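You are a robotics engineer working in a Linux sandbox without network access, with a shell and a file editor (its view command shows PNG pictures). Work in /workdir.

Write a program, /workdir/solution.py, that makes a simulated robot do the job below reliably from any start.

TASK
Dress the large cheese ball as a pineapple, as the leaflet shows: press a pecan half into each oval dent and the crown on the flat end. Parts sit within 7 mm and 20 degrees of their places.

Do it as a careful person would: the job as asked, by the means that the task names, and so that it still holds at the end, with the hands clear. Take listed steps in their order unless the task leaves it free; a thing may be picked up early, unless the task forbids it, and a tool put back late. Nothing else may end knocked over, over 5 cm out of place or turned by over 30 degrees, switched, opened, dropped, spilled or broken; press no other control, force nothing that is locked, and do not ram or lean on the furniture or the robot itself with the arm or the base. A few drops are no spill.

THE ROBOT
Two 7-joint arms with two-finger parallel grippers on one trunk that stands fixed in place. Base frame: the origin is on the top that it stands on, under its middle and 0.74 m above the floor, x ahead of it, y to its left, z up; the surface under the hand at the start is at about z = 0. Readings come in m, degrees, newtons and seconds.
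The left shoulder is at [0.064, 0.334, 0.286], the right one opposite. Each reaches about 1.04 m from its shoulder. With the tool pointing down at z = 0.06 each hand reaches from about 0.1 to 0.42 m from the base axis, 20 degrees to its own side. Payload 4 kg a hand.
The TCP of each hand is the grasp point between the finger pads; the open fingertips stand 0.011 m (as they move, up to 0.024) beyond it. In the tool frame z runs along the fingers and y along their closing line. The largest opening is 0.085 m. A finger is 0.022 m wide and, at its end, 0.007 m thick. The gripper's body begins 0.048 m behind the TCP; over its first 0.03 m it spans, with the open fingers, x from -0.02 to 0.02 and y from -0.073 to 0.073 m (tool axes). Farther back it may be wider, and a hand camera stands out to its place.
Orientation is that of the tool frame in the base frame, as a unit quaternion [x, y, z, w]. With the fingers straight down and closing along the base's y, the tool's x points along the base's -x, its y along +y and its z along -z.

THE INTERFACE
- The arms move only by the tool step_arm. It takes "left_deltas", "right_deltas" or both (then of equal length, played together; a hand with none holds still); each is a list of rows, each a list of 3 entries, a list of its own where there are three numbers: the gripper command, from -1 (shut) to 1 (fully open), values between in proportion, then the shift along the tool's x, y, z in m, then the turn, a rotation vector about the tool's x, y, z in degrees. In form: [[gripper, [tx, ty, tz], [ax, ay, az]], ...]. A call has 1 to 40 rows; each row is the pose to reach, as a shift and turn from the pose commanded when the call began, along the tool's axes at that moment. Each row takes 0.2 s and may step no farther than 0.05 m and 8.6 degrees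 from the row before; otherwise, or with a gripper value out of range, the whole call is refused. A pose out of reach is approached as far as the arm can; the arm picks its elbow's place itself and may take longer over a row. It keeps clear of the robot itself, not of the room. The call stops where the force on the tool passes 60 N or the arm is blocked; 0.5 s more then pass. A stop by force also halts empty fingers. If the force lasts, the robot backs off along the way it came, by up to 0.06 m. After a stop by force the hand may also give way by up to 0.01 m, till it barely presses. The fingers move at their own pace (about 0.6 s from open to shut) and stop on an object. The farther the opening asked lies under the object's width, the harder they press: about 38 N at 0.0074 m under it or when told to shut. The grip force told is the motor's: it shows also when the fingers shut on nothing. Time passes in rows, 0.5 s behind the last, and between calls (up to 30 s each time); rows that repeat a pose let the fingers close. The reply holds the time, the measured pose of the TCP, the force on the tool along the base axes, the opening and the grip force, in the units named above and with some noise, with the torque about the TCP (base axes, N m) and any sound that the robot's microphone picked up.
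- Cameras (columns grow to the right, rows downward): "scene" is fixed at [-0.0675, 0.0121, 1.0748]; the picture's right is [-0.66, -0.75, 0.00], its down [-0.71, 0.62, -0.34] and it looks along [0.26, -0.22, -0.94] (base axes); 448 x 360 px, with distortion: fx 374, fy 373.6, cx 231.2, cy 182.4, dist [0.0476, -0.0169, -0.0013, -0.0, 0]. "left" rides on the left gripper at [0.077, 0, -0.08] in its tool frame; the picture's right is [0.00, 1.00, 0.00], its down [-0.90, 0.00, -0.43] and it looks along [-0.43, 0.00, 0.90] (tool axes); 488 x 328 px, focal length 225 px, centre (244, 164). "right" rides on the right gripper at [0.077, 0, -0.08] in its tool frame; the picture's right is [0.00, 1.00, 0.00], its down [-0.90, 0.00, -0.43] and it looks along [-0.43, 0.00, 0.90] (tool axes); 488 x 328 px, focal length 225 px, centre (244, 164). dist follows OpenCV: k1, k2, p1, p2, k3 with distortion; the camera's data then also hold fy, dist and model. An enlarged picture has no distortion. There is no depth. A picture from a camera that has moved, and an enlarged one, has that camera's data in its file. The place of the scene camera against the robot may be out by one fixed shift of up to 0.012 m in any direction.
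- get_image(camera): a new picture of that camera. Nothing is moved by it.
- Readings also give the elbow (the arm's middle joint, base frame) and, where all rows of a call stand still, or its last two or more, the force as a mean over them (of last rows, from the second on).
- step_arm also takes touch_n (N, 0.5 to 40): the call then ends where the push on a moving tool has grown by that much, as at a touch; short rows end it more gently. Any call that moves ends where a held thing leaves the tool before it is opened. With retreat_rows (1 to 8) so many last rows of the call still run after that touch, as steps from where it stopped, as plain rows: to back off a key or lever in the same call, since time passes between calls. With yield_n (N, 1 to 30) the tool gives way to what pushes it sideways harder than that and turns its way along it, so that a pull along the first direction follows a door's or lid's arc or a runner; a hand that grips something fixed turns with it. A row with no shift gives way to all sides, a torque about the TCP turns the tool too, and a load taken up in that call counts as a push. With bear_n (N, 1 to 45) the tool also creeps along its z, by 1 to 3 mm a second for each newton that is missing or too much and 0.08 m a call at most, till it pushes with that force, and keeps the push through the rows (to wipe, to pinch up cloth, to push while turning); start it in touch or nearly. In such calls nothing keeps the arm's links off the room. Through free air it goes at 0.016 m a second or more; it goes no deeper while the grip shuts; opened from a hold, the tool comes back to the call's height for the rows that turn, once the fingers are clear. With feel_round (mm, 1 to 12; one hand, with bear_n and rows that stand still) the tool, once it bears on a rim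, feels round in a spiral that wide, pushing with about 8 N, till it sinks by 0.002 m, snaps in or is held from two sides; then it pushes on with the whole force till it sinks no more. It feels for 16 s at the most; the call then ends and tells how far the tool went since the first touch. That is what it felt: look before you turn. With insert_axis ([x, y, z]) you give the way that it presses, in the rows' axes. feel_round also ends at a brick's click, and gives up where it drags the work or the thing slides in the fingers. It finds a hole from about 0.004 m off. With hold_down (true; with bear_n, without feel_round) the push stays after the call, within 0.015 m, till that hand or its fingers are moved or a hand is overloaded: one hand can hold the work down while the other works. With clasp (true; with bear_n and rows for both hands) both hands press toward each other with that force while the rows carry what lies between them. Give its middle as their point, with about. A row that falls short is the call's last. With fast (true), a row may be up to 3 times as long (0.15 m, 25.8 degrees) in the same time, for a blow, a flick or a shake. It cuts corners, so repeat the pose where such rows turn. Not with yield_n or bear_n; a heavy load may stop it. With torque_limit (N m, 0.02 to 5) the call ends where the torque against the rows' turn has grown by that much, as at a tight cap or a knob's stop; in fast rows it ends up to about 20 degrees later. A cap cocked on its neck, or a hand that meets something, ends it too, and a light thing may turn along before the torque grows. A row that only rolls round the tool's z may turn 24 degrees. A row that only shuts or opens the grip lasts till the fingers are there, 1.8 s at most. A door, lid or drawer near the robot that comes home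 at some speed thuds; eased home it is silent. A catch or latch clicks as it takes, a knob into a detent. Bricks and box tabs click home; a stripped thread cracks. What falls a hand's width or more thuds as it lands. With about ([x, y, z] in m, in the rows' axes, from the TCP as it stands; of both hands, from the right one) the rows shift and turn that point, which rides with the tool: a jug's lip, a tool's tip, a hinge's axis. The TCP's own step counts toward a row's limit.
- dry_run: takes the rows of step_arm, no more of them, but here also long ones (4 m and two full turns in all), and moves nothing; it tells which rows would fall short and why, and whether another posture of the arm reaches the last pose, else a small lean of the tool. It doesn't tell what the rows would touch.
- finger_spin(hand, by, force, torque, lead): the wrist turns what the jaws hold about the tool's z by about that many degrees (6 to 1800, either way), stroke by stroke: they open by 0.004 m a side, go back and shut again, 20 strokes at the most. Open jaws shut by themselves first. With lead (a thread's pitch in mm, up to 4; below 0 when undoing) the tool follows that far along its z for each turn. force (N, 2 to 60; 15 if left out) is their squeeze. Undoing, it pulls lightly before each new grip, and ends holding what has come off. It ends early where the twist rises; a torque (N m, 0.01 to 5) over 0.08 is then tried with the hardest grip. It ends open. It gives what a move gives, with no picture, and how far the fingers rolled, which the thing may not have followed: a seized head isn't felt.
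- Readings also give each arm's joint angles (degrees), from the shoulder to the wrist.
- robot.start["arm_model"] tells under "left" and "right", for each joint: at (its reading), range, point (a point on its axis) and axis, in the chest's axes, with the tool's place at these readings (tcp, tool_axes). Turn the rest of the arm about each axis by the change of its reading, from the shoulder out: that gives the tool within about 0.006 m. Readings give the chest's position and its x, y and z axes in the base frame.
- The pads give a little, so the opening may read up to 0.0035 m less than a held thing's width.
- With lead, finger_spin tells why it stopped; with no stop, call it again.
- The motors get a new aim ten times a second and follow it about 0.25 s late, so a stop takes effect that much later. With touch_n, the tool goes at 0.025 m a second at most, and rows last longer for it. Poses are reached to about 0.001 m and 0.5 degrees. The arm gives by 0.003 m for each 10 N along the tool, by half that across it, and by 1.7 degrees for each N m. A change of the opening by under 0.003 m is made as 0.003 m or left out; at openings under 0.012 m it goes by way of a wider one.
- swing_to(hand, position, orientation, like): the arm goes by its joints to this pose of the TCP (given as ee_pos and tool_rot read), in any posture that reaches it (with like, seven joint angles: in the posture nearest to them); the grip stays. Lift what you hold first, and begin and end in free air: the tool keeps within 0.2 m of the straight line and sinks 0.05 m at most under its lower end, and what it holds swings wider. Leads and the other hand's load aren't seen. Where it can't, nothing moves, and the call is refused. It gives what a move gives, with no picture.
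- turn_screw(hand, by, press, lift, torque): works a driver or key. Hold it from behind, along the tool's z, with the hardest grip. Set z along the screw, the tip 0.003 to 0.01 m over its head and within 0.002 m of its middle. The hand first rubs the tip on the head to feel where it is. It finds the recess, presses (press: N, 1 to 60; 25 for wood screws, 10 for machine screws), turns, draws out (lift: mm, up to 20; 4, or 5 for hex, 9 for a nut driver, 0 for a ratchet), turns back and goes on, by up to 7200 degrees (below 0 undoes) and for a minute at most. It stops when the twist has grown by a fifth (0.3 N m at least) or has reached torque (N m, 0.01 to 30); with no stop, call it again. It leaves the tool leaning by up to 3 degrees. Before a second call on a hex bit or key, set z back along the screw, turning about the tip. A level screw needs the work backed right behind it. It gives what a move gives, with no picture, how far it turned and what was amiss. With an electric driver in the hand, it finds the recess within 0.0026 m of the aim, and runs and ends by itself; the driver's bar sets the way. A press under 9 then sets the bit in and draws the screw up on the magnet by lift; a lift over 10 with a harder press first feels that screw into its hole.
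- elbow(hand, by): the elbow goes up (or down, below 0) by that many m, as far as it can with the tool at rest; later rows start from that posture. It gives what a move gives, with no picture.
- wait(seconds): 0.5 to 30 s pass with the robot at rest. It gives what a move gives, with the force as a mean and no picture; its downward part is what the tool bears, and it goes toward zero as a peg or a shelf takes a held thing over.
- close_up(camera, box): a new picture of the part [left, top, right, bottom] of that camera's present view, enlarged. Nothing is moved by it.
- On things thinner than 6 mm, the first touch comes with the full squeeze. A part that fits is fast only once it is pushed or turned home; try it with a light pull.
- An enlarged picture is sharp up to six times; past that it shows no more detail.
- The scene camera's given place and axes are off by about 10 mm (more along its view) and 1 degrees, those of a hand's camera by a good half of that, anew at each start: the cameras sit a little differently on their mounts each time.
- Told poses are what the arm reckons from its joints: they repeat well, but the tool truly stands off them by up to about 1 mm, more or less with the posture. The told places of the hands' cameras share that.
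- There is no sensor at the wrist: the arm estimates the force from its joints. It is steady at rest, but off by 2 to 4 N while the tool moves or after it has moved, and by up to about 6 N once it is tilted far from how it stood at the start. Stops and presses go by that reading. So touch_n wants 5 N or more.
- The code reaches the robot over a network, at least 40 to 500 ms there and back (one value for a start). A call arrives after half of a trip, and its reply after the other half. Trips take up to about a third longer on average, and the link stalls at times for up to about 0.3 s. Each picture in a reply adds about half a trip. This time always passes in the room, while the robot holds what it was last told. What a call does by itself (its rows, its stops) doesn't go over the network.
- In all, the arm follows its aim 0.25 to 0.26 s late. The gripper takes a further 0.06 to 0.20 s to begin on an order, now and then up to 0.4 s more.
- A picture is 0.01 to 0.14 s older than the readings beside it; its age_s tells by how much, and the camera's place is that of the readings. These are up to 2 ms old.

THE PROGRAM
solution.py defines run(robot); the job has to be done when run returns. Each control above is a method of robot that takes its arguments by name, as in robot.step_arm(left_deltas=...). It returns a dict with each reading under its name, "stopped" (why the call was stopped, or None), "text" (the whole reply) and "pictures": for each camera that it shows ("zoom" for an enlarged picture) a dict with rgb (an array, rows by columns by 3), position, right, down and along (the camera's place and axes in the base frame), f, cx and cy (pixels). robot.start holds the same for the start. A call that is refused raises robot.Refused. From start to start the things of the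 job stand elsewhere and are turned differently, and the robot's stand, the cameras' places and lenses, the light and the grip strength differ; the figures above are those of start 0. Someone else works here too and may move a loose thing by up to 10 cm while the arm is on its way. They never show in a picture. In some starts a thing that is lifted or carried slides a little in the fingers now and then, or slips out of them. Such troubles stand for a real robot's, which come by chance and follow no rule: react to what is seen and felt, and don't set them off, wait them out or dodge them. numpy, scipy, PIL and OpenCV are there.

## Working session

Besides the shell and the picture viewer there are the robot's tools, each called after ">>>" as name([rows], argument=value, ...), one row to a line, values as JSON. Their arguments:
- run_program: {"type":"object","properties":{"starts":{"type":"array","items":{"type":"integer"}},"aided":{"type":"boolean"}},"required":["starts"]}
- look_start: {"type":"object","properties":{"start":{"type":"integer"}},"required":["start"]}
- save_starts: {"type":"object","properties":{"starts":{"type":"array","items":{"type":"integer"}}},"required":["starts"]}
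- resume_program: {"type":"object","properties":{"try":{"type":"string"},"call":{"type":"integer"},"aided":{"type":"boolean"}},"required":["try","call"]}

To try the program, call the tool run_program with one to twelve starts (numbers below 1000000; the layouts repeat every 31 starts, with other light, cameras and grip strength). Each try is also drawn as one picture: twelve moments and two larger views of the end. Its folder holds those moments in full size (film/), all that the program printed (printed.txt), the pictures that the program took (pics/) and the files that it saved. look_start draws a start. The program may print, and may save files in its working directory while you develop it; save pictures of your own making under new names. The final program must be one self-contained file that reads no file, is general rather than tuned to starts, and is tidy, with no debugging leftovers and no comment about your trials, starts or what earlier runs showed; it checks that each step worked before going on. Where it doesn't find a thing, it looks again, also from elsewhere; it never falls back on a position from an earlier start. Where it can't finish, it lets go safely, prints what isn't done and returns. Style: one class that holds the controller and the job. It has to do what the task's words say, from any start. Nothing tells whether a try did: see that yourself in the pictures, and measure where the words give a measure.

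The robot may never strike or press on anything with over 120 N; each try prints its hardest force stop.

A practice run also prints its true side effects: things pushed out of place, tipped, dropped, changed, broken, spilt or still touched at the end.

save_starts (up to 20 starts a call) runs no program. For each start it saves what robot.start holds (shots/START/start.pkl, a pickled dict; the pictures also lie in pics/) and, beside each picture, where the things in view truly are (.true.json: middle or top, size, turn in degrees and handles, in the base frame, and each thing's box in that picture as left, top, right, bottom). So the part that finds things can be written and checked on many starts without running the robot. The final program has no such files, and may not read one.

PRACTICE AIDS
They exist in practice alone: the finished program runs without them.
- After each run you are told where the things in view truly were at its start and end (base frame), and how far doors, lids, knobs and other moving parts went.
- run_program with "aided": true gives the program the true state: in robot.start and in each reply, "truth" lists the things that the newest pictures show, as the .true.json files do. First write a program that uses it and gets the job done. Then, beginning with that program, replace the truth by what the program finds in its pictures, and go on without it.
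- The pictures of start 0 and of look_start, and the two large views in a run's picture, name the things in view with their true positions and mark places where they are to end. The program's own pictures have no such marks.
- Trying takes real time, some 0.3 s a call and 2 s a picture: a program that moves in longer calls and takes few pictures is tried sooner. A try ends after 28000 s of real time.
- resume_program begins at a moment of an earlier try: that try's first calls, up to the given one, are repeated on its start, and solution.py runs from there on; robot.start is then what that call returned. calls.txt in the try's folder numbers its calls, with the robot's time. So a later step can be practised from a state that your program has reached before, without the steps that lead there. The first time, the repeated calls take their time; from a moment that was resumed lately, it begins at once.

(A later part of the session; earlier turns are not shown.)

```bash
cd /workdir; cat src/10_motion.py
```

```text
    # ------------------------------------------------------------------ geometry

    @staticmethod
    def turn(axes, degrees):
        return Rotation.from_euler(axes, degrees, degrees=True).as_matrix()

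    @staticmethod
    def unit(v):
        return v / np.linalg.norm(v, axis=-1, keepdims=True)

    @staticmethod
    def heading(v):
        return np.degrees(np.arctan2(v[1], v[0]))

    @staticmethod
    def angle(a, b):
        """Degrees between two unit vectors."""
        return np.degrees(np.arccos(np.clip(a @ b, -1, 1)))

    @staticmethod
    def twist(a, b):
        """Degrees between two orientations."""
        return np.degrees(np.arccos(np.clip(((a * b).sum() - 1) / 2, -1, 1)))

    @staticmethod
    def to_segment(points, a, b):
        a, along = np.asarray(a, float), np.subtract(b, a)
        share = np.clip((points - a) @ along / max(along @ along, 1e-12), 0, 1)
        return np.linalg.norm(points - a - share[..., None] * along, axis=-1)

    @staticmethod
    def tip_reach(opening):
        """How far the fingertips stand beyond the TCP at this opening."""
        return 0.0238 - 0.0571 * (1 - np.sqrt(1 - ((opening / 2 - 0.0046) / 0.0571) ** 2))

    @staticmethod
    def backed(pose, distance):
        """The pose drawn back along the fingers."""
        return pose[0] - distance * pose[1][:, 2], pose[1]

    def on_ball(self, place):
        """The pose of a dent or of the crown's seat, with z along its outward normal."""
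        origin, axes = self.platter
        return origin + axes @ (np.array(place[:3]) / 1000), axes @ self.turn("yx", place[3:])

    # ------------------------------------------------------------------ kinematics

    def read_chain(self, hand):
        model, chest = self.robot.start["arm_model"][hand], np.array(self.robot.start["chest position"])
        axis = self.unit(np.array(model["axis"]))
        skew = np.array([np.cross(np.eye(3), a) for a in axis])
        limits = np.radians(model["range"])
        limits[1, 0], limits[2] = -0.6, (-2.1, 2.1)  # the elbow stays up and in front, where swings keep to their plan
        return {"at": np.radians(model["at"]), "limits": limits, "axis": axis,
                "skew": skew, "skew2": skew @ skew, "point": np.array(model["point"]) + chest,
                "tcp": np.array(model["tcp"]) + chest,
                "tool": Rotation.from_matrix(np.array(model["tool_axes"]).T).as_matrix()}

    def forward(self, hand, q):
        """TCP, tool axes, joint points and joint axes for each row of joint angles."""
        chain, q = self.chain[hand], np.atleast_2d(q)
        change = (q - chain["at"])[..., None, None]
        turns = np.eye(3) + np.sin(change) * chain["skew"] + (1 - np.cos(change)) * chain["skew2"]
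        rot, shift = np.broadcast_to(np.eye(3), (len(q), 3, 3)), np.zeros((len(q), 3))
        points, axes = np.empty((len(q), 7, 3)), np.empty((len(q), 7, 3))
        for i in range(7):
            points[:, i] = rot @ chain["point"][i] + shift
            axes[:, i] = rot @ chain["axis"][i]
            rot = rot @ turns[:, i]
            shift = points[:, i] - rot @ chain["point"][i]
        return rot @ chain["tcp"] + shift, rot @ chain["tool"], points, axes

    def inverse(self, hand, pose, q, steps):
        """Damped least squares from each row of q; also tells which rows reach the pose."""
        q = np.array(q, ndmin=2)
        for _ in range(steps):
            tcp, tool, points, axes = self.forward(hand, q)
            twist = Rotation.from_matrix(pose[1] @ tool.transpose(0, 2, 1)).as_rotvec()
            error = np.c_[pose[0] - tcp, 0.3 * twist]
            if np.abs(error).max() < 1e-4:
                break
            jac = np.concatenate([np.cross(axes, tcp[:, None] - points), 0.3 * axes], 2)
            gram = jac.transpose(0, 2, 1) @ jac + 1e-4 * np.eye(6)
            step = (jac @ np.linalg.solve(gram, error[..., None]))[..., 0]
            q += step * np.minimum(1, 0.4 / (np.abs(step).max(1) + 1e-9))[:, None]
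        return q, np.linalg.norm(error, axis=1) < 1e-3

    def seeds(self, hand, pose):
        """Rough postures for a pose: the elbow swung about the shoulder-wrist line, on each joint branch."""
        chain = self.chain[hand]
        shoulder, wrist = chain["point"][1], pose[0] - 0.309 * pose[1][:, 2]
        span = np.linalg.norm(wrist - shoulder)
        if not 0.22 < span < 0.733:
            return np.empty((0, 7))
        line = (wrist - shoulder) / span
        along = (0.421 ** 2 - 0.314 ** 2 + span ** 2) / (2 * span)
        side = self.unit(np.cross(line, UP + [1e-3, 0, 0]))
        swivel = np.radians(np.arange(-88, 89, 11))[:, None]
        elbow = shoulder + along * line + np.sqrt(0.421 ** 2 - along ** 2) * (
            np.cos(swivel) * np.cross(side, line) + np.sin(swivel) * side)
        upper, fore = self.unit(elbow - shoulder), self.unit(wrist - elbow)
        upper, fore = np.tile(upper, (4, 1)), np.tile(fore, (4, 1))
        fingers = np.broadcast_to(pose[1][:, 2], upper.shape)
        branch = np.repeat([[1, 1], [1, -1], [-1, 1], [-1, -1]], len(swivel), 0)
        q = np.zeros((len(upper), 7))
        links = (np.broadcast_to(UP, upper.shape), upper, fore, fingers)
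        for k, sign in enumerate((branch[:, :1], 1, branch[:, 1:])):
            axes = self.forward(hand, q)[3]
            q[:, 2 * k] = self.angle_about(axes[:, 2 * k + 1], sign * np.cross(links[k], links[k + 1]), axes[:, 2 * k])
            axes = self.forward(hand, q)[3]
            q[:, 2 * k + 1] = self.angle_about(links[k], links[k + 1], axes[:, 2 * k + 1])
        _, tool, _, axes = self.forward(hand, q)
        q[:, 6] = self.angle_about(tool[:, :, 0], np.broadcast_to(pose[1][:, 0], upper.shape), axes[:, 6])
        return q

    @staticmethod
    def angle_about(a, b, axis):
        """Radians that turn a onto b about the axis, row by row."""
        flat = (a * b).sum(1) - (a * axis).sum(1) * (b * axis).sum(1)
        return np.arctan2((np.cross(a, b) * axis).sum(1), flat)

    def joint_room(self, hand, q):
        limits = self.chain[hand]["limits"]
        return np.degrees(np.minimum(q - limits[:, 0], limits[:, 1] - q)).min(-1)

    # ------------------------------------------------------------------ clearance

    def body(self, hand, q, opening):
        """The arm as spheres: 6 for the fingers, then hand, wrist, forearm, elbow and upper arm."""
        tcp, tool, points, axes = self.forward(hand, q)
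        half, tip = opening / 2, self.tip_reach(opening)
        fingers = [[0, s * y, z, r] for y, z, r in ((half + 0.002, tip - 0.011, 0.012),
                                                    (half + 0.008, tip - 0.036, 0.015),
                                                    (half + 0.018, tip - 0.062, 0.022)) for s in (1, -1)]
        local = np.r_[fingers, HAND_SPHERES]
        centres = [tcp[:, None] + local[:, :3] @ tool.transpose(0, 2, 1)]
        radii = list(local[:, 3])
        for joint, inner, width, count, radius in ((5, 3, 0.018, 5, 0.044), (3, 1, 0.030, 7, 0.050)):
            centres.append(points[:, joint, None] + np.array([[width], [-width]]) * axes[:, joint, None])
            share = np.arange(1, count + 1)[:, None] / (count + 1)
            centres.append(points[:, joint, None] + share * (points[:, inner] - points[:, joint])[:, None])
            radii += [radius] * (count + 2)
        return np.concatenate(centres, 1), np.array(radii)

    def to_leaflet(self, points):
        """A lower bound of the distance to the leaflet with its stand."""
        back, across, height = np.moveaxis((points - self.leaflet[0]) @ self.leaflet[1], -1, 0)
        face = height * np.sin(LEAFLET_LEAN) - back * np.cos(LEAFLET_LEAN)
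        slope = height * np.cos(LEAFLET_LEAN) + back * np.sin(LEAFLET_LEAN)
        beyond = np.where(face > 0, slope - LEAFLET_LENGTH, height - LEAFLET_LENGTH * np.cos(LEAFLET_LEAN))
        gaps = np.stack([face, beyond, np.abs(across) - LEAFLET_WIDTH / 2])
        return np.linalg.norm(np.maximum(gaps, 0), axis=0) + np.minimum(gaps.max(0), 0)

    def to_platter_rim(self, points):
        """Roughly the distance in plan to the platter's outline, negative inside."""
        local = ((points - self.platter[0]) @ self.platter[1])[..., :2]
        scale = (np.abs(local / PLATTER_RADII) ** 2.4).sum(-1) ** (1 / 2.4) + 1e-9
        return np.linalg.norm(local, axis=-1) * (1 - 1 / scale)

    def to_ball(self, points, swell=0.0):
        """Roughly the distance to the ball, made larger all round by swell."""
        radii = BALL_RADII + swell
        local = ((points - self.platter[0]) @ self.platter[1] - BALL_CENTRE) / radii
        scale = np.linalg.norm(local, axis=-1) + 1e-9
        return scale * (scale - 1) / (np.linalg.norm(local / radii, axis=-1) + 1e-9)

    def to_low_things(self, points):
        """Distance to the table with its boards, to the platter, to the dressed ball and to the crown."""
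        platter = np.maximum(self.to_platter_rim(points), points[..., 2] - 0.016)
        return np.min([points[..., 2] - BOARD_HEIGHT, platter, self.to_ball(points, 0.007), self.to_crown(points)], 0)

    def to_crown(self, points):
        if self.crown_axis is None:
            return np.ones(points.shape[:-1])
        return self.to_segment(points, *self.crown_axis) - 0.031

    def to_fixtures(self, points):
        """Distance to the leaflet, the walls and the mast."""
        plan = ((points - self.leaflet[0]) @ self.leaflet[1])[..., :2]
        walls = np.minimum(plan - FREE_ROOM[0], FREE_ROOM[1] - plan).min(-1) - 0.05 * np.abs(plan[..., 1]) * (plan[..., 0] > 0)
        found = [self.to_leaflet(points), walls]
        found += [self.to_segment(points, a, b) - radius for a, b, radius in MAST]
        return np.min(found, 0)

    def to_column(self, hand, points):
        shoulder = self.chain[hand]["point"][1]
        foot = np.r_[self.chain[hand]["point"][0, :2], 0.0]
        return np.minimum(self.to_segment(points, foot, foot + 0.25 * UP) - 0.052,
                          np.linalg.norm(points - shoulder, axis=-1) - 0.072)

    def clearance(self, hand, q, opening, working=False, beside=None):
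        """The least gap around the arm. Working fingers may come close to the work.

        beside is the posture of the other arm; without it only that arm's column counts.
        """
        centres, radii = self.body(hand, q, opening)
        work = self.to_low_things(centres)
        if working:
            work[:, :6] = 1.0
        gap = np.minimum(np.minimum(work, self.to_fixtures(centres)), self.to_column(OTHER[hand], centres))
        gap[:, :-7] = np.minimum(gap[:, :-7], self.to_column(hand, centres[:, :-7]))
        folded = np.linalg.norm(centres[:, :19, None] - centres[:, None, -9:], axis=-1) - radii[-9:]
        gap[:, :19] = np.minimum(gap[:, :19], folded.min(-1))
        if beside is not None:
            others, sizes = self.body(OTHER[hand], beside, self.opening[OTHER[hand]])
            gap = np.minimum(gap, (np.linalg.norm(centres[:, :, None] - others, axis=-1) - sizes).min(-1) - 0.012)
        return (gap - radii).min(1)

    # ------------------------------------------------------------------ planning

    def joints(self, hand):
        return np.radians(self.state[hand + "_joint angles"])

    @staticmethod
    def between(start, end, step=0.04, degrees=8.0):
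        """Evenly spaced poses on the straight way from start to end."""
        twist = Rotation.from_matrix(start[1].T @ end[1]).as_rotvec()
        count = int(np.ceil(max(np.linalg.norm(end[0] - start[0]) / step,
                                np.degrees(np.linalg.norm(twist)) / degrees, 1e-6)))
        return [(start[0] + share * (end[0] - start[0]), start[1] @ Rotation.from_rotvec(share * twist).as_matrix())
                for share in np.arange(1, count + 1) / count]

    def follow(self, hand, q, poses, opening, beside=None):
        """Track straight moves through the poses from each posture; gives the least gap and joint room."""
        gap, room = np.ones(len(q)), np.full(len(q), 180.0)
        for start, end in zip(poses, poses[1:]):
            for pose in self.between(start, end, 0.035, 14.0):
                moved, reached = self.inverse(hand, pose, q, 5)
                smooth = reached & (np.abs(moved - q).max(1) < 0.6)
                q = moved
                gap = np.minimum(gap, self.clearance(hand, q, opening, True, beside))
                room = np.minimum(room, np.where(smooth, self.joint_room(hand, q), -1))
        return gap, room

    def plan(self, hand, poses, opening=None, start=None):
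        """The best posture at poses[0] from which straight moves lead through the rest.

        Gives a dict with the hand, the poses, the posture and its cost, or None.
        """
        opening = self.opening[hand] if opening is None else opening
        start = self.joints(hand) if start is None else start
        seeds = self.seeds(hand, poses[0])
        if not len(seeds):
            return None
        seeds = seeds[self.joint_room(hand, seeds) > 0]
        q, reached = self.inverse(hand, poses[0], np.r_[[start], seeds], 12)
        q = q[reached & (self.joint_room(hand, q) > 9)]
        if len(q):
            gap = self.clearance(hand, q, opening)
            q, gap = q[gap > 0.008], gap[gap > 0.008]
        if not len(q):
            return None
        later_gap, room = self.follow(hand, q, poses, opening)
        gap, room = np.minimum(gap, later_gap), np.minimum(room, self.joint_room(hand, q))
        change = np.abs(q - start) * [1, 1, 1, 1, 0.8, 0.8, 0.6]
        cost = (change.max(1) + 0.2 * change.sum(1) + 4 * (0.71 - self.forward(hand, q)[2][:, 3, 2])
                + 100 * np.maximum(0, 0.02 - gap) + 0.15 * np.maximum(0, 16 - room) + 0.7 * (q[:, 1] < 0))
        cost[(gap < 0.004) | (room < 5)] = np.inf
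        best = cost.argmin()
        if np.isinf(cost[best]):
            return None
        return {"hand": hand, "poses": poses, "q": q[best], "cost": cost[best], "gap": gap[best]}

    @staticmethod
    def cheapest(plans):
        return min((plan for plan in plans if plan), key=lambda plan: plan["cost"], default=None)

    def route(self, hand, goal):
        """Joint waypoints from the present posture to the goal (RRT-connect with shortcuts), or None."""
        start, beside, opening = self.joints(hand), self.joints(OTHER[hand]), self.opening[hand]
        ends = np.array([start, goal])
        end_gaps = self.clearance(hand, ends, opening, beside=beside)
        highest = max(-0.35, self.forward(hand, ends)[1][:, 2, 2].max() + 0.1)  # the fingers keep pointing down

        def free_part(a, b):
            q = np.linspace(a, b, int(np.abs(b - a).max() / 0.035) + 2)
            away = np.abs(q[:, None] - ends).max(-1)
            need = np.minimum(0.028, (end_gaps - 0.002 + 0.05 * away).min(1))
            blocked = np.flatnonzero((self.clearance(hand, q, opening, beside=beside) < need)
                                     | (self.forward(hand, q)[1][:, 2, 2] > highest))
            return (b, True) if not len(blocked) else (q[max(blocked[0] - 2, 0)], False)

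        if free_part(start, goal)[1]:
            return [goal]
        limits = self.chain[hand]["limits"] + [0.2, -0.2]
        trees = [[(start, None)], [(goal, None)]]
        for attempt in range(1500):
            spread = 0.25 + attempt / 300
            target = start + self.random.uniform() * (goal - start) + self.random.normal(0, spread, 7)
            target = np.clip(target, limits[:, 0], limits[:, 1])
            for tree in trees if attempt % 2 else trees[::-1]:
                nearest = min(tree, key=lambda node: np.abs(node[0] - target).sum())
                target, joined = free_part(nearest[0], target)
                tree.append((target, nearest))
            if joined:
                break
        else:
            return None
        halves = [[], []]
        for half, tree in zip(halves, trees):
            node = tree[-1]
            while node:
                half.append(node[0])
                node = node[1]
        path = halves[0][::-1] + halves[1][1:]
        path = [a + share * (b - a) for a, b in zip(path, path[1:]) for share in (0, 1 / 3, 2 / 3)] + [goal]
        waypoints, here = [], 0
        while here < len(path) - 1:
            here = next(k for k in range(len(path) - 1, here, -1)
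                        if k == here + 1 or free_part(path[here], path[k])[1])
            waypoints.append(path[here])
        return waypoints

    def hops(self, hand, a, b):
        """Split a joint move into hops in which the tool stays near a straight line."""
        tcp = self.forward(hand, np.linspace(a, b, 12))[0]
        sag = min(tcp[0, 2], tcp[-1, 2]) - tcp[:, 2].min()
        if np.abs(b - a).max() < 1.6 and sag < 0.025 and self.to_segment(tcp, tcp[0], tcp[-1]).max() < 0.1:
            return [b]
        return self.hops(hand, a, (a + b) / 2) + self.hops(hand, (a + b) / 2, b)

    # ------------------------------------------------------------------ moving

    def pose(self, hand):
        return (np.array(self.state[hand + "_ee_pos"]),
                Rotation.from_quat(self.state[hand + "_tool_rot"]).as_matrix())

    def swing(self, hand, pose, q):
        try:
            self.state = self.robot.swing_to(hand=hand, position=pose[0].tolist(), like=np.degrees(q).tolist(),
                                             orientation=Rotation.from_matrix(pose[1]).as_quat().tolist())
        except self.robot.Refused as refusal:
            raise Setback(f"swing refused: {refusal}") from refusal
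        self.aim[hand] = pose
        self.check_arrival(hand, 0.004)
        if np.abs(self.joints(hand) - q).max() > 0.6:
            raise Setback(f"the {hand} arm took another posture")

    def check_arrival(self, hand, within):
        position, axes = self.pose(hand)
        off = np.linalg.norm(position - self.aim[hand][0])
        if self.state["stopped"] or off > within or self.twist(axes, self.aim[hand][1]) > 3.5:
            self.aim[hand] = position, axes
            raise Setback(f"the {hand} hand did not arrive: {self.state['stopped'] or 'it fell short'}")

    def go(self, plan):
        """Bring the arm to the first pose of a plan, with the other arm out of its way."""
        hand, goal = plan["hand"], plan["q"]
        if self.active == OTHER[hand] or not self.has_room(plan, self.joints(OTHER[hand])):
            self.park(OTHER[hand], plan)
        self.active = hand
        waypoints = self.route(hand, goal)
        if waypoints is None:
            self.park(OTHER[hand], plan)
            waypoints = self.route(hand, goal)
        self.travel(hand, waypoints, plan["poses"][0])

    def travel(self, hand, waypoints, pose):
        if waypoints is None:
            raise Setback(f"no free way for the {hand} arm")
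        path = [self.joints(hand)] + waypoints
        hops = [q for a, b in zip(path, path[1:]) for q in self.hops(hand, a, b)]
        for q in hops[:-1]:
            tcp, tool = self.forward(hand, q)[:2]
            self.swing(hand, (tcp[0], tool[0]), q)
        self.swing(hand, pose, hops[-1])

    def has_room(self, plan, beside):
        hand, q = plan["hand"], plan["q"][None]
        gap = min(self.clearance(hand, q, self.opening[hand], True, beside)[0],
                  self.follow(hand, q, plan["poses"], self.opening[hand], beside)[0][0])
        return gap >= min(plan["gap"] - 0.004, 0.025)

    def park(self, hand, wanted=None):
        """Fold the arm up beside its column, where it leaves room for the other arm's plan."""
        side, shoulder = (1 if hand == "left" else -1), self.chain[hand]["point"][1]
        plans = []
        for bearing, penalty in ((75, 0), (105, 0.5), (45, 1), (135, 2), (10, 3), (-25, 4)):
            outward = self.turn("z", side * bearing)
            position = shoulder + outward @ [0.28, 0, 0.07]
            plan = self.cheapest(self.plan(hand, [(position, outward @ self.turn("z", roll) @ DOWN)])
                                 for roll in (0, 90, -90, 180))
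            if plan and plan["gap"] > 0.03 and (wanted is None or self.has_room(wanted, plan["q"])):
                plans.append(dict(plan, cost=plan["cost"] + 1.5 * penalty))
        for plan in sorted(plans, key=lambda plan: plan["cost"]):
            waypoints = self.route(hand, plan["q"])
            if waypoints:
                return self.travel(hand, waypoints, plan["poses"][0])
        raise Setback(f"nowhere to park the {hand} arm")

    def glide(self, hand, *poses, opening=None, step=0.03, rest=1, within=0.003, **options):
        """Move straight through the poses, then rest for some rows; without poses only the fingers move."""
        if opening is not None:
            self.opening[hand] = opening
        start = self.aim[hand]
        path = [p for a, b in zip((start,) + poses, poses) for p in self.between(a, b, step)]
        path += [poses[-1] if poses else start] * rest
        command = 2 * self.opening[hand] / FULL_OPENING - 1
        for first in range(0, len(path), 40):
            origin, axes = self.aim[hand]
            part = path[first:first + 40]
            rows = [[command, (axes.T @ (position - origin)).tolist(),
                     Rotation.from_matrix(axes.T @ tool).as_rotvec(degrees=True).tolist()] for position, tool in part]
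            try:
                self.state = self.robot.step_arm(**{hand + "_deltas": rows}, **options)
            except self.robot.Refused as refusal:
                raise Setback(f"move refused: {refusal}") from refusal
            self.aim[hand] = part[-1]
            self.check_arrival(hand, within)

    def set_opening(self, hand, opening):
        if abs(opening - self.opening[hand]) > 1e-4:
            self.glide(hand, opening=opening, rest=4, within=0.012)
        return self.state[hand + "_grip_width"]
```

```bash
cd /workdir; cat src/20_views.py src/25_scene.py src/30_pecans.py
```

```text
    # ------------------------------------------------------------------ pictures

    def as_view(self, camera, picture):
        """A picture with its camera's data, its tints against the table's wood, and what each pixel shows."""
        log = np.log(cv2.GaussianBlur(picture["rgb"].astype(np.float32), (0, 0), 0.8) + 4)
        red, blue, light = log[..., 0] - log[..., 1], log[..., 2] - log[..., 1], log[..., 1]
        if camera not in self.wood:
            wooden = (red - blue > 0.42) & (red > 0.12) & (light > 3.3)
            self.wood[camera] = np.median(red[wooden]), np.median(blue[wooden])
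        red, blue = red - self.wood[camera][0], blue - self.wood[camera][1]
        kinds = np.select([(red < -0.2) & (blue < -0.1), (red < -0.33) & (blue > 0.25), red > 0.13, light < 3.2,
                           (red < -0.11) & (blue > 0.19), (red < -0.085) & (red > -0.26),
                           (red > -0.085) & (np.abs(blue) < 0.2)],
                          [GREEN, BLUE, NUT, ELSE, WHITE, CHEESE, WOOD], ELSE).astype(np.uint8)
        axes = Rotation.from_matrix(np.c_[picture["right"], picture["down"], picture["along"]]).as_matrix()
        return {"camera": camera, "position": np.array(picture["position"]), "axes": axes,
                "focal": np.array([picture["f"], picture.get("fy") or picture["f"]]),
                "centre": np.array([picture["cx"], picture["cy"]]) - 0.5, "lens": np.array(picture.get("dist", ())),
                "red": red, "blue": blue, "light": light, "kinds": kinds}

    def eye(self, view, error=None):
        """The pose of a view's camera, corrected for the error of its mount."""
        error = self.mount_error[view["camera"]] if error is None else error
        return view["position"] + view["axes"] @ error[:3], view["axes"] @ Rotation.from_rotvec(error[3:]).as_matrix()

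    def project(self, view, points, error=None):
        position, axes = self.eye(view, error)
        local = (points - position) @ axes
        flat = np.clip(local[..., :2] / np.maximum(local[..., 2:], 1e-4), -2, 2)
        if view["lens"].any():
            squared = np.minimum((flat ** 2).sum(-1, keepdims=True), 2.0)
            flat = flat * (1 + squared * (view["lens"][0] + squared * view["lens"][1]))
        return flat * view["focal"] + view["centre"]

    def rays(self, view, pixels):
        flat = ideal = (np.asarray(pixels, float) - view["centre"]) / view["focal"]
        for _ in range(4 if view["lens"].any() else 0):
            squared = (ideal ** 2).sum(-1, keepdims=True)
            ideal = flat / (1 + squared * (view["lens"][0] + squared * view["lens"][1]))
        return self.unit(np.concatenate([ideal, np.ones_like(ideal[..., :1])], -1) @ self.eye(view)[1].T)

    def on_level(self, view, pixels, height):
        """Where the rays through the pixels meet the level plane at this height."""
        position, rays = self.eye(view)[0], self.rays(view, pixels)
        return position + rays * (height - position[2]) / np.minimum(rays[..., 2:], -1e-3)

    def sample(self, view, image, points):
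        """The image's values at the points' pixels; zero outside the picture."""
        pixels = np.rint(self.project(view, points)).astype(int)
        u, v = pixels[..., 0], pixels[..., 1]
        inside = (u >= 0) & (v >= 0) & (u < image.shape[1]) & (v < image.shape[0])
        values = image[np.where(inside, v, 0), np.where(inside, u, 0)]
        values[~inside] = 0
        return values

    def photo(self, camera, point=None, radius=None):
        """A whole picture, or an enlarged one of what lies within radius of the point."""
        if point is None:
            return self.as_view(camera, self.robot.get_image(camera=camera)["pictures"][camera])
        first, (position, axes) = self.robot.start["pictures"][camera], self.pose(camera)
        frame = {"camera": camera, "position": position + axes @ CAMERA_AT, "axes": axes @ CAMERA_AXES,
                 "focal": first["f"], "centre": np.array([first["cx"], first["cy"]]), "lens": np.zeros(0)}
        size = np.array(first["rgb"].shape[1::-1], float)
        depth = max((point - frame["position"]) @ frame["axes"][:, 2], 0.05)
        half = size / size[1] * np.clip(first["f"] * radius / depth, size[1] / 12, size[1] / 2.2)
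        middle = np.clip(self.project(frame, point), half, size - half)
        reply = self.robot.close_up(camera=camera, box=np.r_[middle - half, middle + half].tolist())
        return self.as_view(camera, reply["pictures"]["zoom"])

    def sight_gap(self, eye, points):
        """How closely the lines of sight from the eye to the points pass fixtures, ball and crown."""
        line = points[..., None, :] + np.linspace(0.04, 1, 25)[:, None] * (eye - points)[..., None, :]
        return np.min([self.to_fixtures(line), self.to_ball(line, -0.004), self.to_crown(line) + 0.008,
                       *(self.to_column(hand, line) for hand in HANDS)], 0).min(-1)

    def look_at(self, point, distance, hands, earlier=(), apart=35, turned=0, normal=UP, lean=40):
        """Aim a hand's camera at the point, from up to lean degrees off the normal; gives the hand, or None.

        The line of sight lies apart degrees from those of the earlier tool axes, and the tool is turned from them.
        """
        base = Rotation.align_vectors([normal], [UP])[0].as_matrix()
        aimed = DOWN @ self.turn("y", AIM_OFF_FINGERS)
        sight = self.turn("y", -AIM_OFF_FINGERS)[:, 2]
        options = []
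        for tilt in np.linspace(0, lean, 3):
            for bearing in range(0, 360, 30) if tilt else [0]:
                leaning = base @ self.turn("zyz", [-bearing, tilt, bearing])
                eye = point + distance * leaning[:, 2]
                if self.sight_gap(eye, point) < 0.002:
                    continue
                for roll in range(0, 360, 30):
                    axes = leaning @ self.turn("z", roll) @ aimed
                    if all(self.angle(axes @ sight, other @ sight) >= apart
                           and self.twist(axes, other) >= turned for other in earlier):
                        for hand in hands:
                            effort = self.twist(axes, self.aim[hand][1]) + 60 * (hand != self.active)
                            options.append((effort + (0.5 if earlier else 2) * tilt, hand,
                                            (eye - axes @ CAMERA_AT, axes), 0.02 * tilt * (not earlier)))
        plans = []
        for _, hand, pose, penalty in sorted(options, key=lambda option: option[0]):
            plan = self.plan(hand, [pose])
            if plan and plan["gap"] > 0.015:
                plans.append(dict(plan, cost=plan["cost"] + penalty + 1.5 * (hand != self.active)))
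            if len(plans) == 12:
                break
        for plan in sorted(plans, key=lambda plan: plan["cost"])[:3]:
            try:
                self.go(plan)
                return plan["hand"]
            except Setback as setback:
                print(setback)
        return None

    # ------------------------------------------------------------------ the leaflet and the platter

    @staticmethod
    def oval(radii, count, power=2.0):
        """Points round an oval in the xy plane."""
        turn = np.linspace(0, 2 * np.pi, count, endpoint=False)
        circle = np.c_[np.cos(turn), np.sin(turn)]
        return np.c_[np.sign(circle) * np.abs(circle) ** (2 / power) * radii, np.zeros(count)]

    def leaflet_pattern(self):
        """Points in the leaflet's frame, each with what it should show."""
        sheet = np.array([[0, 1, 0], [np.sin(LEAFLET_LEAN), 0, np.cos(LEAFLET_LEAN)], [0, 0, 0]])
        pattern = []
        for across, up, *radii, slant in LEAFLET_DRAWINGS:
            for share, shift, count, kind in ((0.3, 0.17, 4, CHEESE), (0.88, 0, 10, BLUE), (1.18, 0, 10, WHITE)):
                ring = self.oval(share * np.array(radii), count) + [shift * radii[0], 0, 0]
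                pattern += [(point, kind) for point in (ring @ self.turn("z", slant).T + [across, up, 0]) @ sheet]
        for across in np.linspace(-1, 1, 9) * (LEAFLET_WIDTH / 2 - 0.005):
            pattern += [(np.array([across, up, 0]) @ sheet, WHITE) for up in (0.005, 0.115)]
            pattern += [(np.array([-0.008, across, 0]), WOOD)]
        pattern += [(np.array([0, side * (LEAFLET_WIDTH / 2 + 0.008), 0]), WOOD) for side in (1, -1)]
        return pattern

    def platter_pattern(self):
        """Points in the platter's frame, each with what it should show."""
        pattern = [(point + 0.012 * UP, BLUE) for point in self.oval(PLATTER_RADII - 0.006, 28, 2.4)]
        pattern += [(point + 0.012 * UP, WOOD) for point in self.oval(PLATTER_RADII + 0.008, 28, 2.4)]
        pattern += [(np.array([x, y, 0.008]), BLUE) for x in (0.11, 0.14) for y in (-0.04, 0, 0.04)]
        for index, dent in enumerate(DENTS):
            middle = np.array(dent[:3]) / 1000
            pattern += [(middle + 0.006 * UP, NUT) if index in self.filled else (middle, CHEESE)] * 2
        return pattern

    def search(self, score, around, spread, count):
        """The row of numbers within spread of around that scores best, by a narrowing random search."""
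        rows = around + spread * self.random.uniform(-1, 1, (count, len(spread)))
        jitter = np.multiply(spread, 2 / count ** (1 / len(spread)))
        for keep in np.geomspace(count / 120 + 20, 15, 9).astype(int):
            scores = np.concatenate([score(part) for part in np.array_split(rows, len(rows) // 3000 + 1)])
            best, jitter = rows[np.argsort(-scores)[:keep]], 0.68 * jitter
            rows = np.r_[best, np.repeat(best, 12, 0) + jitter * self.random.normal(size=(12 * keep, len(spread)))]
        return best[0]

    @staticmethod
    def set_out(points, places):
        """The points, once for each place: a row of x, y, z and degrees about the vertical."""
        turns = Rotation.from_rotvec(np.radians(places[:, 3:]) * UP).as_matrix()
        return points @ turns.transpose(0, 2, 1) + places[:, None, :3]

    def match(self, views, pattern, around, spread, count):
        """The pose on the table, within spread of (x, y, degrees), at which the pattern fits the views best.

        Also gives the share of the pattern's points in view that fit. White tells little: so are wall and robot.
        """
        points, wanted = np.array([p for p, _ in pattern]), np.array([kind for _, kind in pattern])
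        worth = np.where(np.eye(8), [0, 0, 0.7, 0.3, 1.5, 1.5, 1.5, 1], [0, 0, -0.7, -0.15, -0.5, -0.5, -0.3, -0.3])

        def seen(places):
            world = self.set_out(points, np.insert(places, 2, 0, 1))
            return np.array([self.sample(view, view["kinds"], world) for view in views])

        best = self.search(lambda places: worth[wanted, seen(places)].sum((0, 2)), around, spread, count)
        kinds = seen(best[None])
        share = (kinds == wanted).sum() / max((kinds > ELSE).sum(), len(points) / 2)
        return (best * [1, 1, 0], self.turn("z", best[2])), share

    def place_of(self, pose):
        return np.array([pose[0][0], pose[0][1], self.heading(pose[1][:, 0])])

    def find_leaflet(self, views):
        """The leaflet and the wall behind it are all that can be in the arms' way high up."""
        for _ in range(4):
            self.leaflet, share = self.match(views, self.leaflet_pattern(), [0.45, 0, 0], [0.45, 0.65, 110], 100000)
            if share > 0.6:
                return
            views = [self.photo(camera) for camera in self.mount_error]
        print("The leaflet is not seen clearly.")

    def find_platter(self, views):
        self.platter, _ = self.match(views, self.platter_pattern(), [0.35, 0, 0], [0.35, 0.55, 180], 80000)

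    def match_platter(self, view, reach):
        """Move the platter to where this view shows it, up to reach away; tells whether it was seen."""
        pose, share = self.match([view], self.platter_pattern(), self.place_of(self.platter),
                                 [reach, reach, min(180, 700 * reach)], int(2e5 * reach))
        if share > 0.7:
            self.platter = pose
        return share > 0.7

    def trace_rims(self, view):
        """Find the thin dark rims of the empty dents in an enlarged view.

        Gives points on the rims in the platter's frame, their pixels and the rims' normals in the picture.
        """
        eye, rims = self.eye(view)[0], []
        for index, dent in enumerate(DENTS):
            middle, axes = self.on_ball(dent)
            if index not in self.filled and self.unit(eye - middle) @ axes[:, 2] > 0.5:
                rims.append(self.oval(DENT_RADII, 24) @ self.turn("yx", dent[3:]).T + np.array(dent[:3]) / 1000)
        if not rims:
            return np.empty((0, 3)), np.empty((0, 2)), np.empty((0, 2))
        rims = np.array(rims)
        per_mm = view["focal"][0] / np.linalg.norm(eye - self.on_ball(DENTS[0])[0]) / 1000
        shade = view["light"] + view["blue"]
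        dark = cv2.GaussianBlur(shade, (0, 0), 1.5 * per_mm) - cv2.GaussianBlur(shade, (0, 0), 0.3 * per_mm)
        size = 2 * int(1.5 * per_mm) + 1
        dark[cv2.erode((view["kinds"] == CHEESE).astype(np.uint8), np.ones((size, size))) == 0] = 0
        wide = cv2.GaussianBlur(np.clip(dark, 0, 0.06), (0, 0), 0.8 * per_mm)
        known = self.mount_error[view["camera"]].any()
        place = self.search(lambda places: self.sample(view, wide, self.set_out(rims[:, ::2].reshape(-1, 3), places)).sum(1),
                            np.insert(self.place_of(self.platter), 2, 0),
                            [0.005, 0.005, 0.001, 2] if known else [0.009, 0.009, 0.012, 5], 4000)
        pixels = self.project(view, self.set_out(rims.reshape(-1, 3), place[None])[0]).reshape(len(rims), -1, 2)
        normals = self.unit(np.roll(pixels, -1, 1) - np.roll(pixels, 1, 1))[..., ::-1] * [1, -1]
        steps = np.linspace(-1.6, 1.6, 41) * per_mm
        across = pixels[..., None, :] + normals[..., None, :] * steps[:, None]
        depth = map_coordinates(dark, [across[..., 1], across[..., 0]], order=1)
        found = (depth.max(-1) > 0.015) & (np.abs(depth.argmax(-1) - 20) < 19)
        found &= (found.mean(1) > 0.45)[:, None]
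        return rims[found], (pixels + normals * steps[depth.argmax(-1)][..., None])[found], normals[found]

    def fit_rims(self, traced, hands=()):
        """Fit the platter's pose, and the mounts of these hands' cameras, to pairs of a view and its traced rims.

        Gives the median misfit in pixels.
        """
        first = np.r_[self.place_of(self.platter), np.ravel([self.mount_error[hand] for hand in hands])]
        leeway = np.r_[0.01, 0.01, 1.0, np.tile([0.01] * 3 + [0.012] * 3, len(hands))]

        def misfit(x):
            errors = dict(zip(hands, x[3:].reshape(-1, 6)))
            place = np.insert(x[:3], 2, 0)[None]
            return np.concatenate([((self.project(view, self.set_out(points, place)[0], errors.get(view["camera"]))
                                     - pixels) * normals).sum(1) for view, (points, pixels, normals) in traced])

        x = least_squares(lambda x: np.r_[misfit(x), (x - first) / leeway], first, loss="soft_l1", x_scale=leeway).x
        self.platter = np.r_[x[:2], 0], self.turn("z", x[2])
        self.mount_error.update(zip(hands, x[3:].reshape(-1, 6)))
        return np.median(np.abs(misfit(x)))

    def study_ball(self, hand, count):
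        """Views of the ball from well different sides, each with its traced rims."""
        traced, earlier = [], []
        for _ in range(count + 3):
            middle = self.on_ball(DENTS[0])[0] - 0.012 * self.platter[1][:, 0]
            if len(traced) == count or not self.look_at(middle, 0.2, [hand], earlier, 35, 70):
                break
            earlier.append(self.aim[hand][1])
            if self.match_platter(self.photo(hand), 0.02 if traced else 0.12):
                view = self.photo(hand, self.on_ball(DENTS[0])[0] - 0.012 * self.platter[1][:, 0], 0.075)
                rims = self.trace_rims(view)
                if len(rims[0]) >= 12:
                    traced.append((view, rims))
        return traced

    def calibrate(self):
        """The dents show at once where the platter stands and how each hand's camera sits on its mount."""
        traced = [pair for hand in HANDS[::-1] for pair in self.study_ball(hand, 4)]
        hands = [hand for hand in HANDS if sum(view["camera"] == hand for view, _ in traced) >= 2]
        if not hands:
            raise Setback("the ball's dents are not seen")
        traced = [pair for pair in traced if pair[0]["camera"] in hands]
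        self.fit_rims(traced, hands)
        self.fit_rims([(view, self.trace_rims(view)) for view, _ in traced], hands)
        self.hands = hands

    # ------------------------------------------------------------------ measuring pecans

    @staticmethod
    def pecan_reach(directions):
        """How far a pecan reaches from its middle along each of these directions of its own frame."""
        wide = np.hypot(PECAN_RADII[0] * directions[..., 0], PECAN_RADII[1] * directions[..., 1])
        return (wide[..., None] * PECAN_PROFILE[:, 1] + directions[..., 2:] * PECAN_PROFILE[:, 0]).max(-1)

    def nut_outlines(self, view, per_mm):
        """The outlines of the nut-coloured patches, those of touching pecans cut apart at their waist."""
        size = 2 * int(0.8 * per_mm) + 1
        disc = cv2.getStructuringElement(cv2.MORPH_ELLIPSE, (size, size))
        mask = cv2.morphologyEx((view["kinds"] == NUT).astype(np.uint8), cv2.MORPH_CLOSE, disc)
        mask = cv2.morphologyEx(mask, cv2.MORPH_OPEN, disc)
        for outline in cv2.findContours(mask, cv2.RETR_EXTERNAL, cv2.CHAIN_APPROX_NONE)[0]:
            points = outline[:, 0].astype(float)
            hull = cv2.convexHull(outline)
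            if cv2.contourArea(hull) > 600 * per_mm ** 2:
                depth = np.array([cv2.pointPolygonTest(hull, point, True) for point in points])
                first = depth.argmax()
                steps = np.abs(np.arange(len(points)) - first)
                far = np.minimum(steps, len(points) - steps) > 40 * per_mm
                if far.any() and depth[first] > 2 * per_mm:
                    second = np.where(far, np.linalg.norm(points - points[first], axis=1), np.inf).argmin()
                    cv2.line(mask, outline[first, 0].tolist(), outline[second, 0].tolist(), 0, 2)
        return [outline[:, 0] for outline in cv2.findContours(mask, cv2.RETR_EXTERNAL, cv2.CHAIN_APPROX_NONE)[0]]

    def sight_pecan(self, view, near, within):
        """What an enlarged view tells of the pecan nearest to a point, or None.

        Gives the eye, the ray to its middle, the planes through the eye that touch its outline, and how grooved it is.
        """
        eye = self.eye(view)[0]
        per_mm = view["focal"][0] / ((near - eye) @ view["axes"][:, 2]) / 1000
        size = np.array(view["kinds"].shape[::-1])
        outlines = [outline for outline in self.nut_outlines(view, per_mm)
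                    if 130 < cv2.contourArea(outline) / per_mm ** 2 < 750
                    and outline.min() > 0 and (outline < size - 1).all()]
        offsets = [np.linalg.norm(outline.mean(0) - self.project(view, near)) / per_mm / 1000 for outline in outlines]
        if not outlines or min(offsets) > within:
            return None
        hull = cv2.convexHull(outlines[np.argmin(offsets)])[:, 0]
        outward = self.oval(1, 36)[:, :2]
        touch = outward * ((hull @ outward.T).max(0) + 0.3)[:, None]
        along = outward[:, ::-1] * [-1, 1]
        touch += along * (along @ hull.mean(0))[:, None]
        planes = self.unit(np.cross(self.rays(view, touch + 20 * along), self.rays(view, touch - 20 * along)))
        inner = cv2.fillConvexPoly(np.zeros(size[::-1], np.uint8), hull, 1)
        inner = cv2.erode(inner, np.ones((int(5 * per_mm),) * 2))
        light = view["light"]
        ridges = cv2.GaussianBlur(light, (0, 0), 0.5 * per_mm) - cv2.GaussianBlur(light, (0, 0), 1.2 * per_mm)
        moments = cv2.moments(hull)
        return {"eye": eye, "ray": self.rays(view, np.array([moments["m10"], moments["m01"]]) / moments["m00"]),
                "planes": planes, "grooves": ridges[inner > 0].std()}
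```

```bash
cd /workdir; cat dev_base.py dev3.py off.py tools.py
```

```text
import pickle, time, traceback
np.set_printoptions(suppress=True,precision=4,linewidth=160)
class Spy:
    def __init__(s,r): s.r=r; s.start=r.start; s.Refused=r.Refused; s.n=0; s.truth=r.start.get('truth'); s.pic=None; s.calls=0
    def __getattr__(s,k):
        def f(**a):
            o=getattr(s.r,k)(**a); s.calls+=1
            if o.get('pictures'):
                s.truth=o.get('truth'); s.pic=list(o['pictures'].values())[0]; s.n+=1
            if 'sound' in o['text'].lower() or 'thud' in o['text'].lower(): print('   SOUND',[l for l in o['text'].split('\n') if 'sound' in l.lower() or 'thud' in l.lower()])
            return o
        return f
class Dev(PineappleDresser):
    keep=True
    def __init__(s,robot): super().__init__(Spy(robot))
    def photo(s,camera,point=None,radius=None):
        v=super().photo(camera,point,radius); v['n']=s.robot.n; v['truth']=s.robot.truth
        if s.keep:
            p=dict(s.robot.pic); p['rgb']=cv2.imencode('.png',p['rgb'])[1]
            pickle.dump(dict(pic=p,camera=camera,point=point,radius=radius,truth=s.robot.truth,mount=dict(s.mount_error),platter=s.platter,leaflet=s.leaflet,filled=set(s.filled),wood=dict(s.wood),state={k:v for k,v in s.state.items() if k not in('pictures','truth','text','arm_model')},call=s.robot.calls),open('v%03d.pkl'%s.robot.n,'wb'))
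        return v
    def swing(s,h,pose,q):
        q0=s.joints(h)
        try: super().swing(h,pose,q)
        finally:
            dq=np.degrees(s.joints(h)-q)
            if np.abs(dq).max()>15: print('  SWING DEVIATES call',s.robot.calls,h,'from',np.degrees(q0).round(1),'like',np.degrees(q).round(1),'got',np.degrees(s.joints(h)).round(1),pose[0])
    def log(s,h,tag=''):
        o=s.state; p,R=s.pose(h)
        print(tag,'dev',((s.aim[h][0]-p)@R*1e3).round(1),'F',(np.array(o[h+'_contact_force'])@R).round(1),'w',o[h+'_grip_width'],'gf',o[h+'_grip_force'],o['stopped'] or '')
    def near(s,p,name='pecan half'):
        T=[t for t in s.robot.truth or [] if t['name']==name]
        if not T: return None
        return min(T,key=lambda t:np.linalg.norm(np.array(t['centre'])-p))
class D(Dev):
    def fit_rims(s,traced,hands=()):
        m=super().fit_rims(traced,hands); print('fit',[len(r[0]) for v,r in traced],round(m,2),s.place_of(s.platter),*[(h,(s.mount_error[h][:3]*1e3).round(1),np.degrees(s.mount_error[h][3:]).round(2)) for h in hands]); return m
def run(robot):
    d=D(robot); t0=time.time()
    V=[d.as_view(c,p) for c,p in robot.start['pictures'].items()]
    d.find_leaflet(V); d.find_platter(V)
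    T=robot.start['truth']
    cr=[t for t in T if t['name']=='pineapple crown']
    if cr: d.crown_axis=(np.r_[cr[0]['centre'][:2],.02],np.r_[cr[0]['centre'][:2],.075])
    d.calibrate(); print([ (t['centre'],t['yaw']) for t in T if t['name']=='large cheese ball'],d.state['t'],time.time()-t0)
    P=sorted([t for t in T if t['name']=='pecan half'],key=lambda t:-t['tilt'])[:5]+cr
    for t in P:
        c=np.array(t['centre']); earlier=[]; crown=t['name']!='pecan half'
        keep=d.crown_axis
        if crown: d.crown_axis=None
        for k in range(3):
            h=d.look_at(c,.24 if crown else .19,HANDS,earlier,35 if k<2 else 38,lean=60 if crown else 40)
            if not h: print('no view',t); break
            earlier.append(d.aim[h][1]); d.photo(h); v=d.photo(h,c,.06 if crown else .028); print(v['n'],h,t['name'],c,t['tilt'],round(d.state['t']),round(time.time()-t0))
from tools import *
import subprocess; subprocess.run('cat src/[0-8]*.py > sol_core.py',shell=True,cwd='/workdir')
from sol_core import *
np.set_printoptions(suppress=True,precision=3,linewidth=170)
class Fake:
    def __init__(s,o): s.start=o
def mk(s):
    d=PineappleDresser(Fake(load(s))); return d
def tleaf(d,s):
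    lf=[t for t in truth(s) if t['name']=='leaflet']
    if not lf: return None
    lf=lf[0]; Rl=d.turn('z',lf['yaw']+90); return (np.r_[lf['centre'][:2],0]-Rl[:,0]*.0925,Rl)
def tplat(d,s):
    b=[t for t in truth(s) if t['name']=='large cheese ball']
    return (np.r_[b[0]['centre'][:2],0],d.turn('z',b[0]['yaw'])) if b else None
def restore(run,n,d=None):
    o=vp(run,n); s=int(run.split('start')[1])%31; d=d or mk(s)
    d.wood=o['wood']; d.mount_error=o['mount']; d.platter=o['platter']; d.leaflet=o['leaflet']; d.filled=o['filled']; d.state=o['state']
    v=d.as_view(o['camera'],o['pic']); return d,v,o
import pickle, json, numpy as np, cv2
def load(s): return pickle.load(open(f'/workdir/shots/{s}/start.pkl','rb'))
def truth(s):
    out=[]
    for c in ('scene','left','right'):
        for t in json.load(open(f'/workdir/shots/{s}/pics/000_{c}.true.json'))['things']:
            if not any(o['name']==t['name'] and o['centre']==t['centre'] for o in out): out.append(t)
    return out
def save(name,rgb): cv2.imwrite(name,cv2.cvtColor(rgb,cv2.COLOR_RGB2BGR))
def sheet(ims,cols):
    h=max(i.shape[0] for i in ims); w=max(i.shape[1] for i in ims)
    rows=(len(ims)+cols-1)//cols
    o=np.zeros((rows*h,cols*w,3),np.uint8)
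    for k,i in enumerate(ims): o[k//cols*h:k//cols*h+i.shape[0],k%cols*w:k%cols*w+i.shape[1]]=i
    return o
import os,glob
def rd(run,n):
    d=glob.glob(f'/workdir/runs/{run:03d}_*')[0] if isinstance(run,int) else run
    return pickle.load(open(f'{d}/{n}.pkl','rb'))[0]
def show(run,names,cols=3,out='v/a.png',scale=1):
    ims=[]
    for n in names:
        try: im=rd(run,n)['rgb'].copy()
        except FileNotFoundError: continue
        if scale!=1: im=cv2.resize(im,None,fx=scale,fy=scale,interpolation=cv2.INTER_CUBIC)
        cv2.putText(im,n,(5,20),0,0.6,(255,0,0),2); ims.append(im)
    save(out,sheet(ims,cols))
class Plot:
    def __init__(s,xr,yr,w=800,h=800,step=(.1,.1)):
        s.xr,s.yr,s.w,s.h=xr,yr,w,h; s.im=np.full((h,w,3),255,np.uint8)
        for x in np.arange(np.ceil(xr[0]/step[0])*step[0],xr[1],step[0]):
            u=s.px(x,0)[0]; cv2.line(s.im,(u,0),(u,h),(225,225,225)); cv2.putText(s.im,'%g'%round(x,3),(u-10,h-4),0,.35,(0,0,0))
        for y in np.arange(np.ceil(yr[0]/step[1])*step[1],yr[1],step[1]):
            v=s.px(0,y)[1]; cv2.line(s.im,(0,v),(w,v),(225,225,225)); cv2.putText(s.im,'%g'%round(y,3),(2,v),0,.35,(0,0,0))
    def px(s,x,y): return int((x-s.xr[0])/(s.xr[1]-s.xr[0])*s.w),int((s.yr[1]-y)/(s.yr[1]-s.yr[0])*s.h)
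    def dot(s,x,y,c,r=2): cv2.circle(s.im,s.px(x,y),r,c,-1)
    def line(s,xs,ys,c): cv2.polylines(s.im,[np.array([s.px(x,y) for x,y in zip(xs,ys)])],False,c,1)
def vp(run,n):
    d=glob.glob(f'/workdir/runs/{run}')[0]; o=pickle.load(open(f'{d}/v{n:03d}.pkl','rb'))
    o['pic']['rgb']=cv2.imdecode(o['pic']['rgb'],1); return o
def vshow(run,ns,cols=4,out='v/a.png',scale=1):
    ims=[]
    for n in ns:
        try: im=vp(run,n)['pic']['rgb'].copy()
        except FileNotFoundError: continue
        if scale!=1: im=cv2.resize(im,None,fx=scale,fy=scale,interpolation=cv2.INTER_AREA)
        cv2.putText(im,str(n),(5,20),0,0.6,(255,0,0),2); ims.append(im)
    save(out,sheet(ims,cols))
```

```bash
cd /workdir; echo ----; cat dev_exp.py; echo ----; cat dev1.py | head -120; nproc; free -g
```

```text
----
def things(o,name): return [t for t in o['truth'] if t['name']==name]
def setup(robot,di,zt=.003):
    d=Dev(robot); o=robot.start
    lf=things(o,'leaflet')[0]; Rl=d.turn('z',lf['yaw']+90); d.leaflet=(np.r_[lf['centre'][:2],0]-Rl[:,0]*.0925,Rl)
    b=things(o,'large cheese ball'); d.platter=(np.r_[b[0]['centre'][:2],0],d.turn('z',b[0]['yaw']))
    cr=things(o,'pineapple crown')
    if cr: d.crown_axis=(np.r_[cr[0]['centre'][:2],.02],np.r_[cr[0]['centre'][:2],.075])
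    for t in [t for t in things(o,'pecan half') if t['tilt']==0]:
        pc=np.array(t['centre'])-[0,0,.0048]; yaw=t['yaw']
        c,Rd=d.on_ball(DENTS[di]); n=Rd[:,2]; opts=[]
        for h in HANDS:
          for f in (0,180):
            R=d.turn('z',yaw+f)@DOWN; a=d.plan(h,[(pc+[0,0,.1],R),(pc+[0,0,.024+zt],R)],.034)
            for g in (0,180):
              R2=Rd@d.turn('z',g)@DOWN; b=a and d.plan(h,[(c+n*.08,R2),(c+n*.024,R2)],.018,a['q'])
              if a and b: opts.append(dict(a,cost=a['cost']+b['cost'],R2=R2))
        pl=d.cheapest(opts)
        if not pl: continue
        h=pl['hand']; R=pl['R2']; d.set_opening(h,.034); d.go(pl)
        d.glide(h,pl['poses'][1]); d.set_opening(h,.009); d.glide(h,pl['poses'][0])
        if d.state[h+'_grip_width']<.012: continue
        try: d.go(d.plan(h,[(c+n*.08,R),(c+n*.024,R)]))
        except Setback as e: print(e); continue
        return d,h,c,n,R
----
def run(robot):
    d=Dev(robot); h='right'
    d.leaflet=(np.array([.544,-.21,0]),np.eye(3)); d.platter=(np.array([.361,-.223,0]),d.turn('z',-92.3))
    d.crown_axis=(np.array([.498,-.497,.02]),np.array([.498,-.497,.075]))
    for k,(h,pc,yaw,di,zt,rel,F) in enumerate([('right',[.503,-.594,0],-155,10,.004,0,7),('right',[.37,-.524,.008],-26,12,.004,0,12),('left',[.359,.248,0],56,11,.004,0,16),('left',[.5,-.023,0],40,13,.004,0,21)]):
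        pc=np.array(pc); d.set_opening(h,.034)
        c,Rd=d.on_ball(DENTS[di]); n=Rd[:,2]
        opts=[]
        for f in (0,180):
            R=d.turn('z',yaw+f)@DOWN; R2=Rd@d.turn('z',f+rel)@DOWN
            a=d.plan(h,[(pc+[0,0,.1],R),(pc+[0,0,.024+zt],R)]); b=d.plan(h,[(c+n*.08,R2),(c+n*.024,R2)],.018)
            if a and b: opts.append(dict(a,cost=a['cost']+b['cost'],R2=R2))
        pl=d.cheapest(opts)
        if not pl: print('no plan',k); continue
        R=pl['R2']
        d.go(pl)
        d.glide(h,pl['poses'][1]); d.set_opening(h,.009); d.log(h,'grip'); d.glide(h,pl['poses'][0])
        pl=d.plan(h,[(c+n*.08,R),(c+n*.024,R)])
        d.go(pl)
        d.glide(h,(c+n*(.024+zt+.001),R),rest=3); d.log(h,'above')
        try: d.glide(h,rest=20,within=.03,bear_n=F)
        except Setback: pass
        d.log(h,'press'); print('  depth',((d.pose(h)[0]-c)@n-.024-zt)*1e3)
        d.state=robot.wait(seconds=.5); d.log(h,'wait')
        o=d.rawpic(h,f'i{k}',c,.03); print(d.near(o,c),c+n*.0045,d.near(o,c,'large cheese ball'))
        d.aim[h]=d.pose(h)
        d.set_opening(h,.022); d.log(h,'open')
        o=d.rawpic(h,f'o{k}',c,.03); print(d.near(o,c))
        d.glide(h,pl['poses'][0],within=.02)
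        o=d.rawpic(h,f'r{k}',c,.03); print(d.near(o,c),c+n*.0045,d.state['t'])
2
               total        used        free      shared  buff/cache   available
Mem:               3           0           3           0           0           3
Swap:              0           0           0
```

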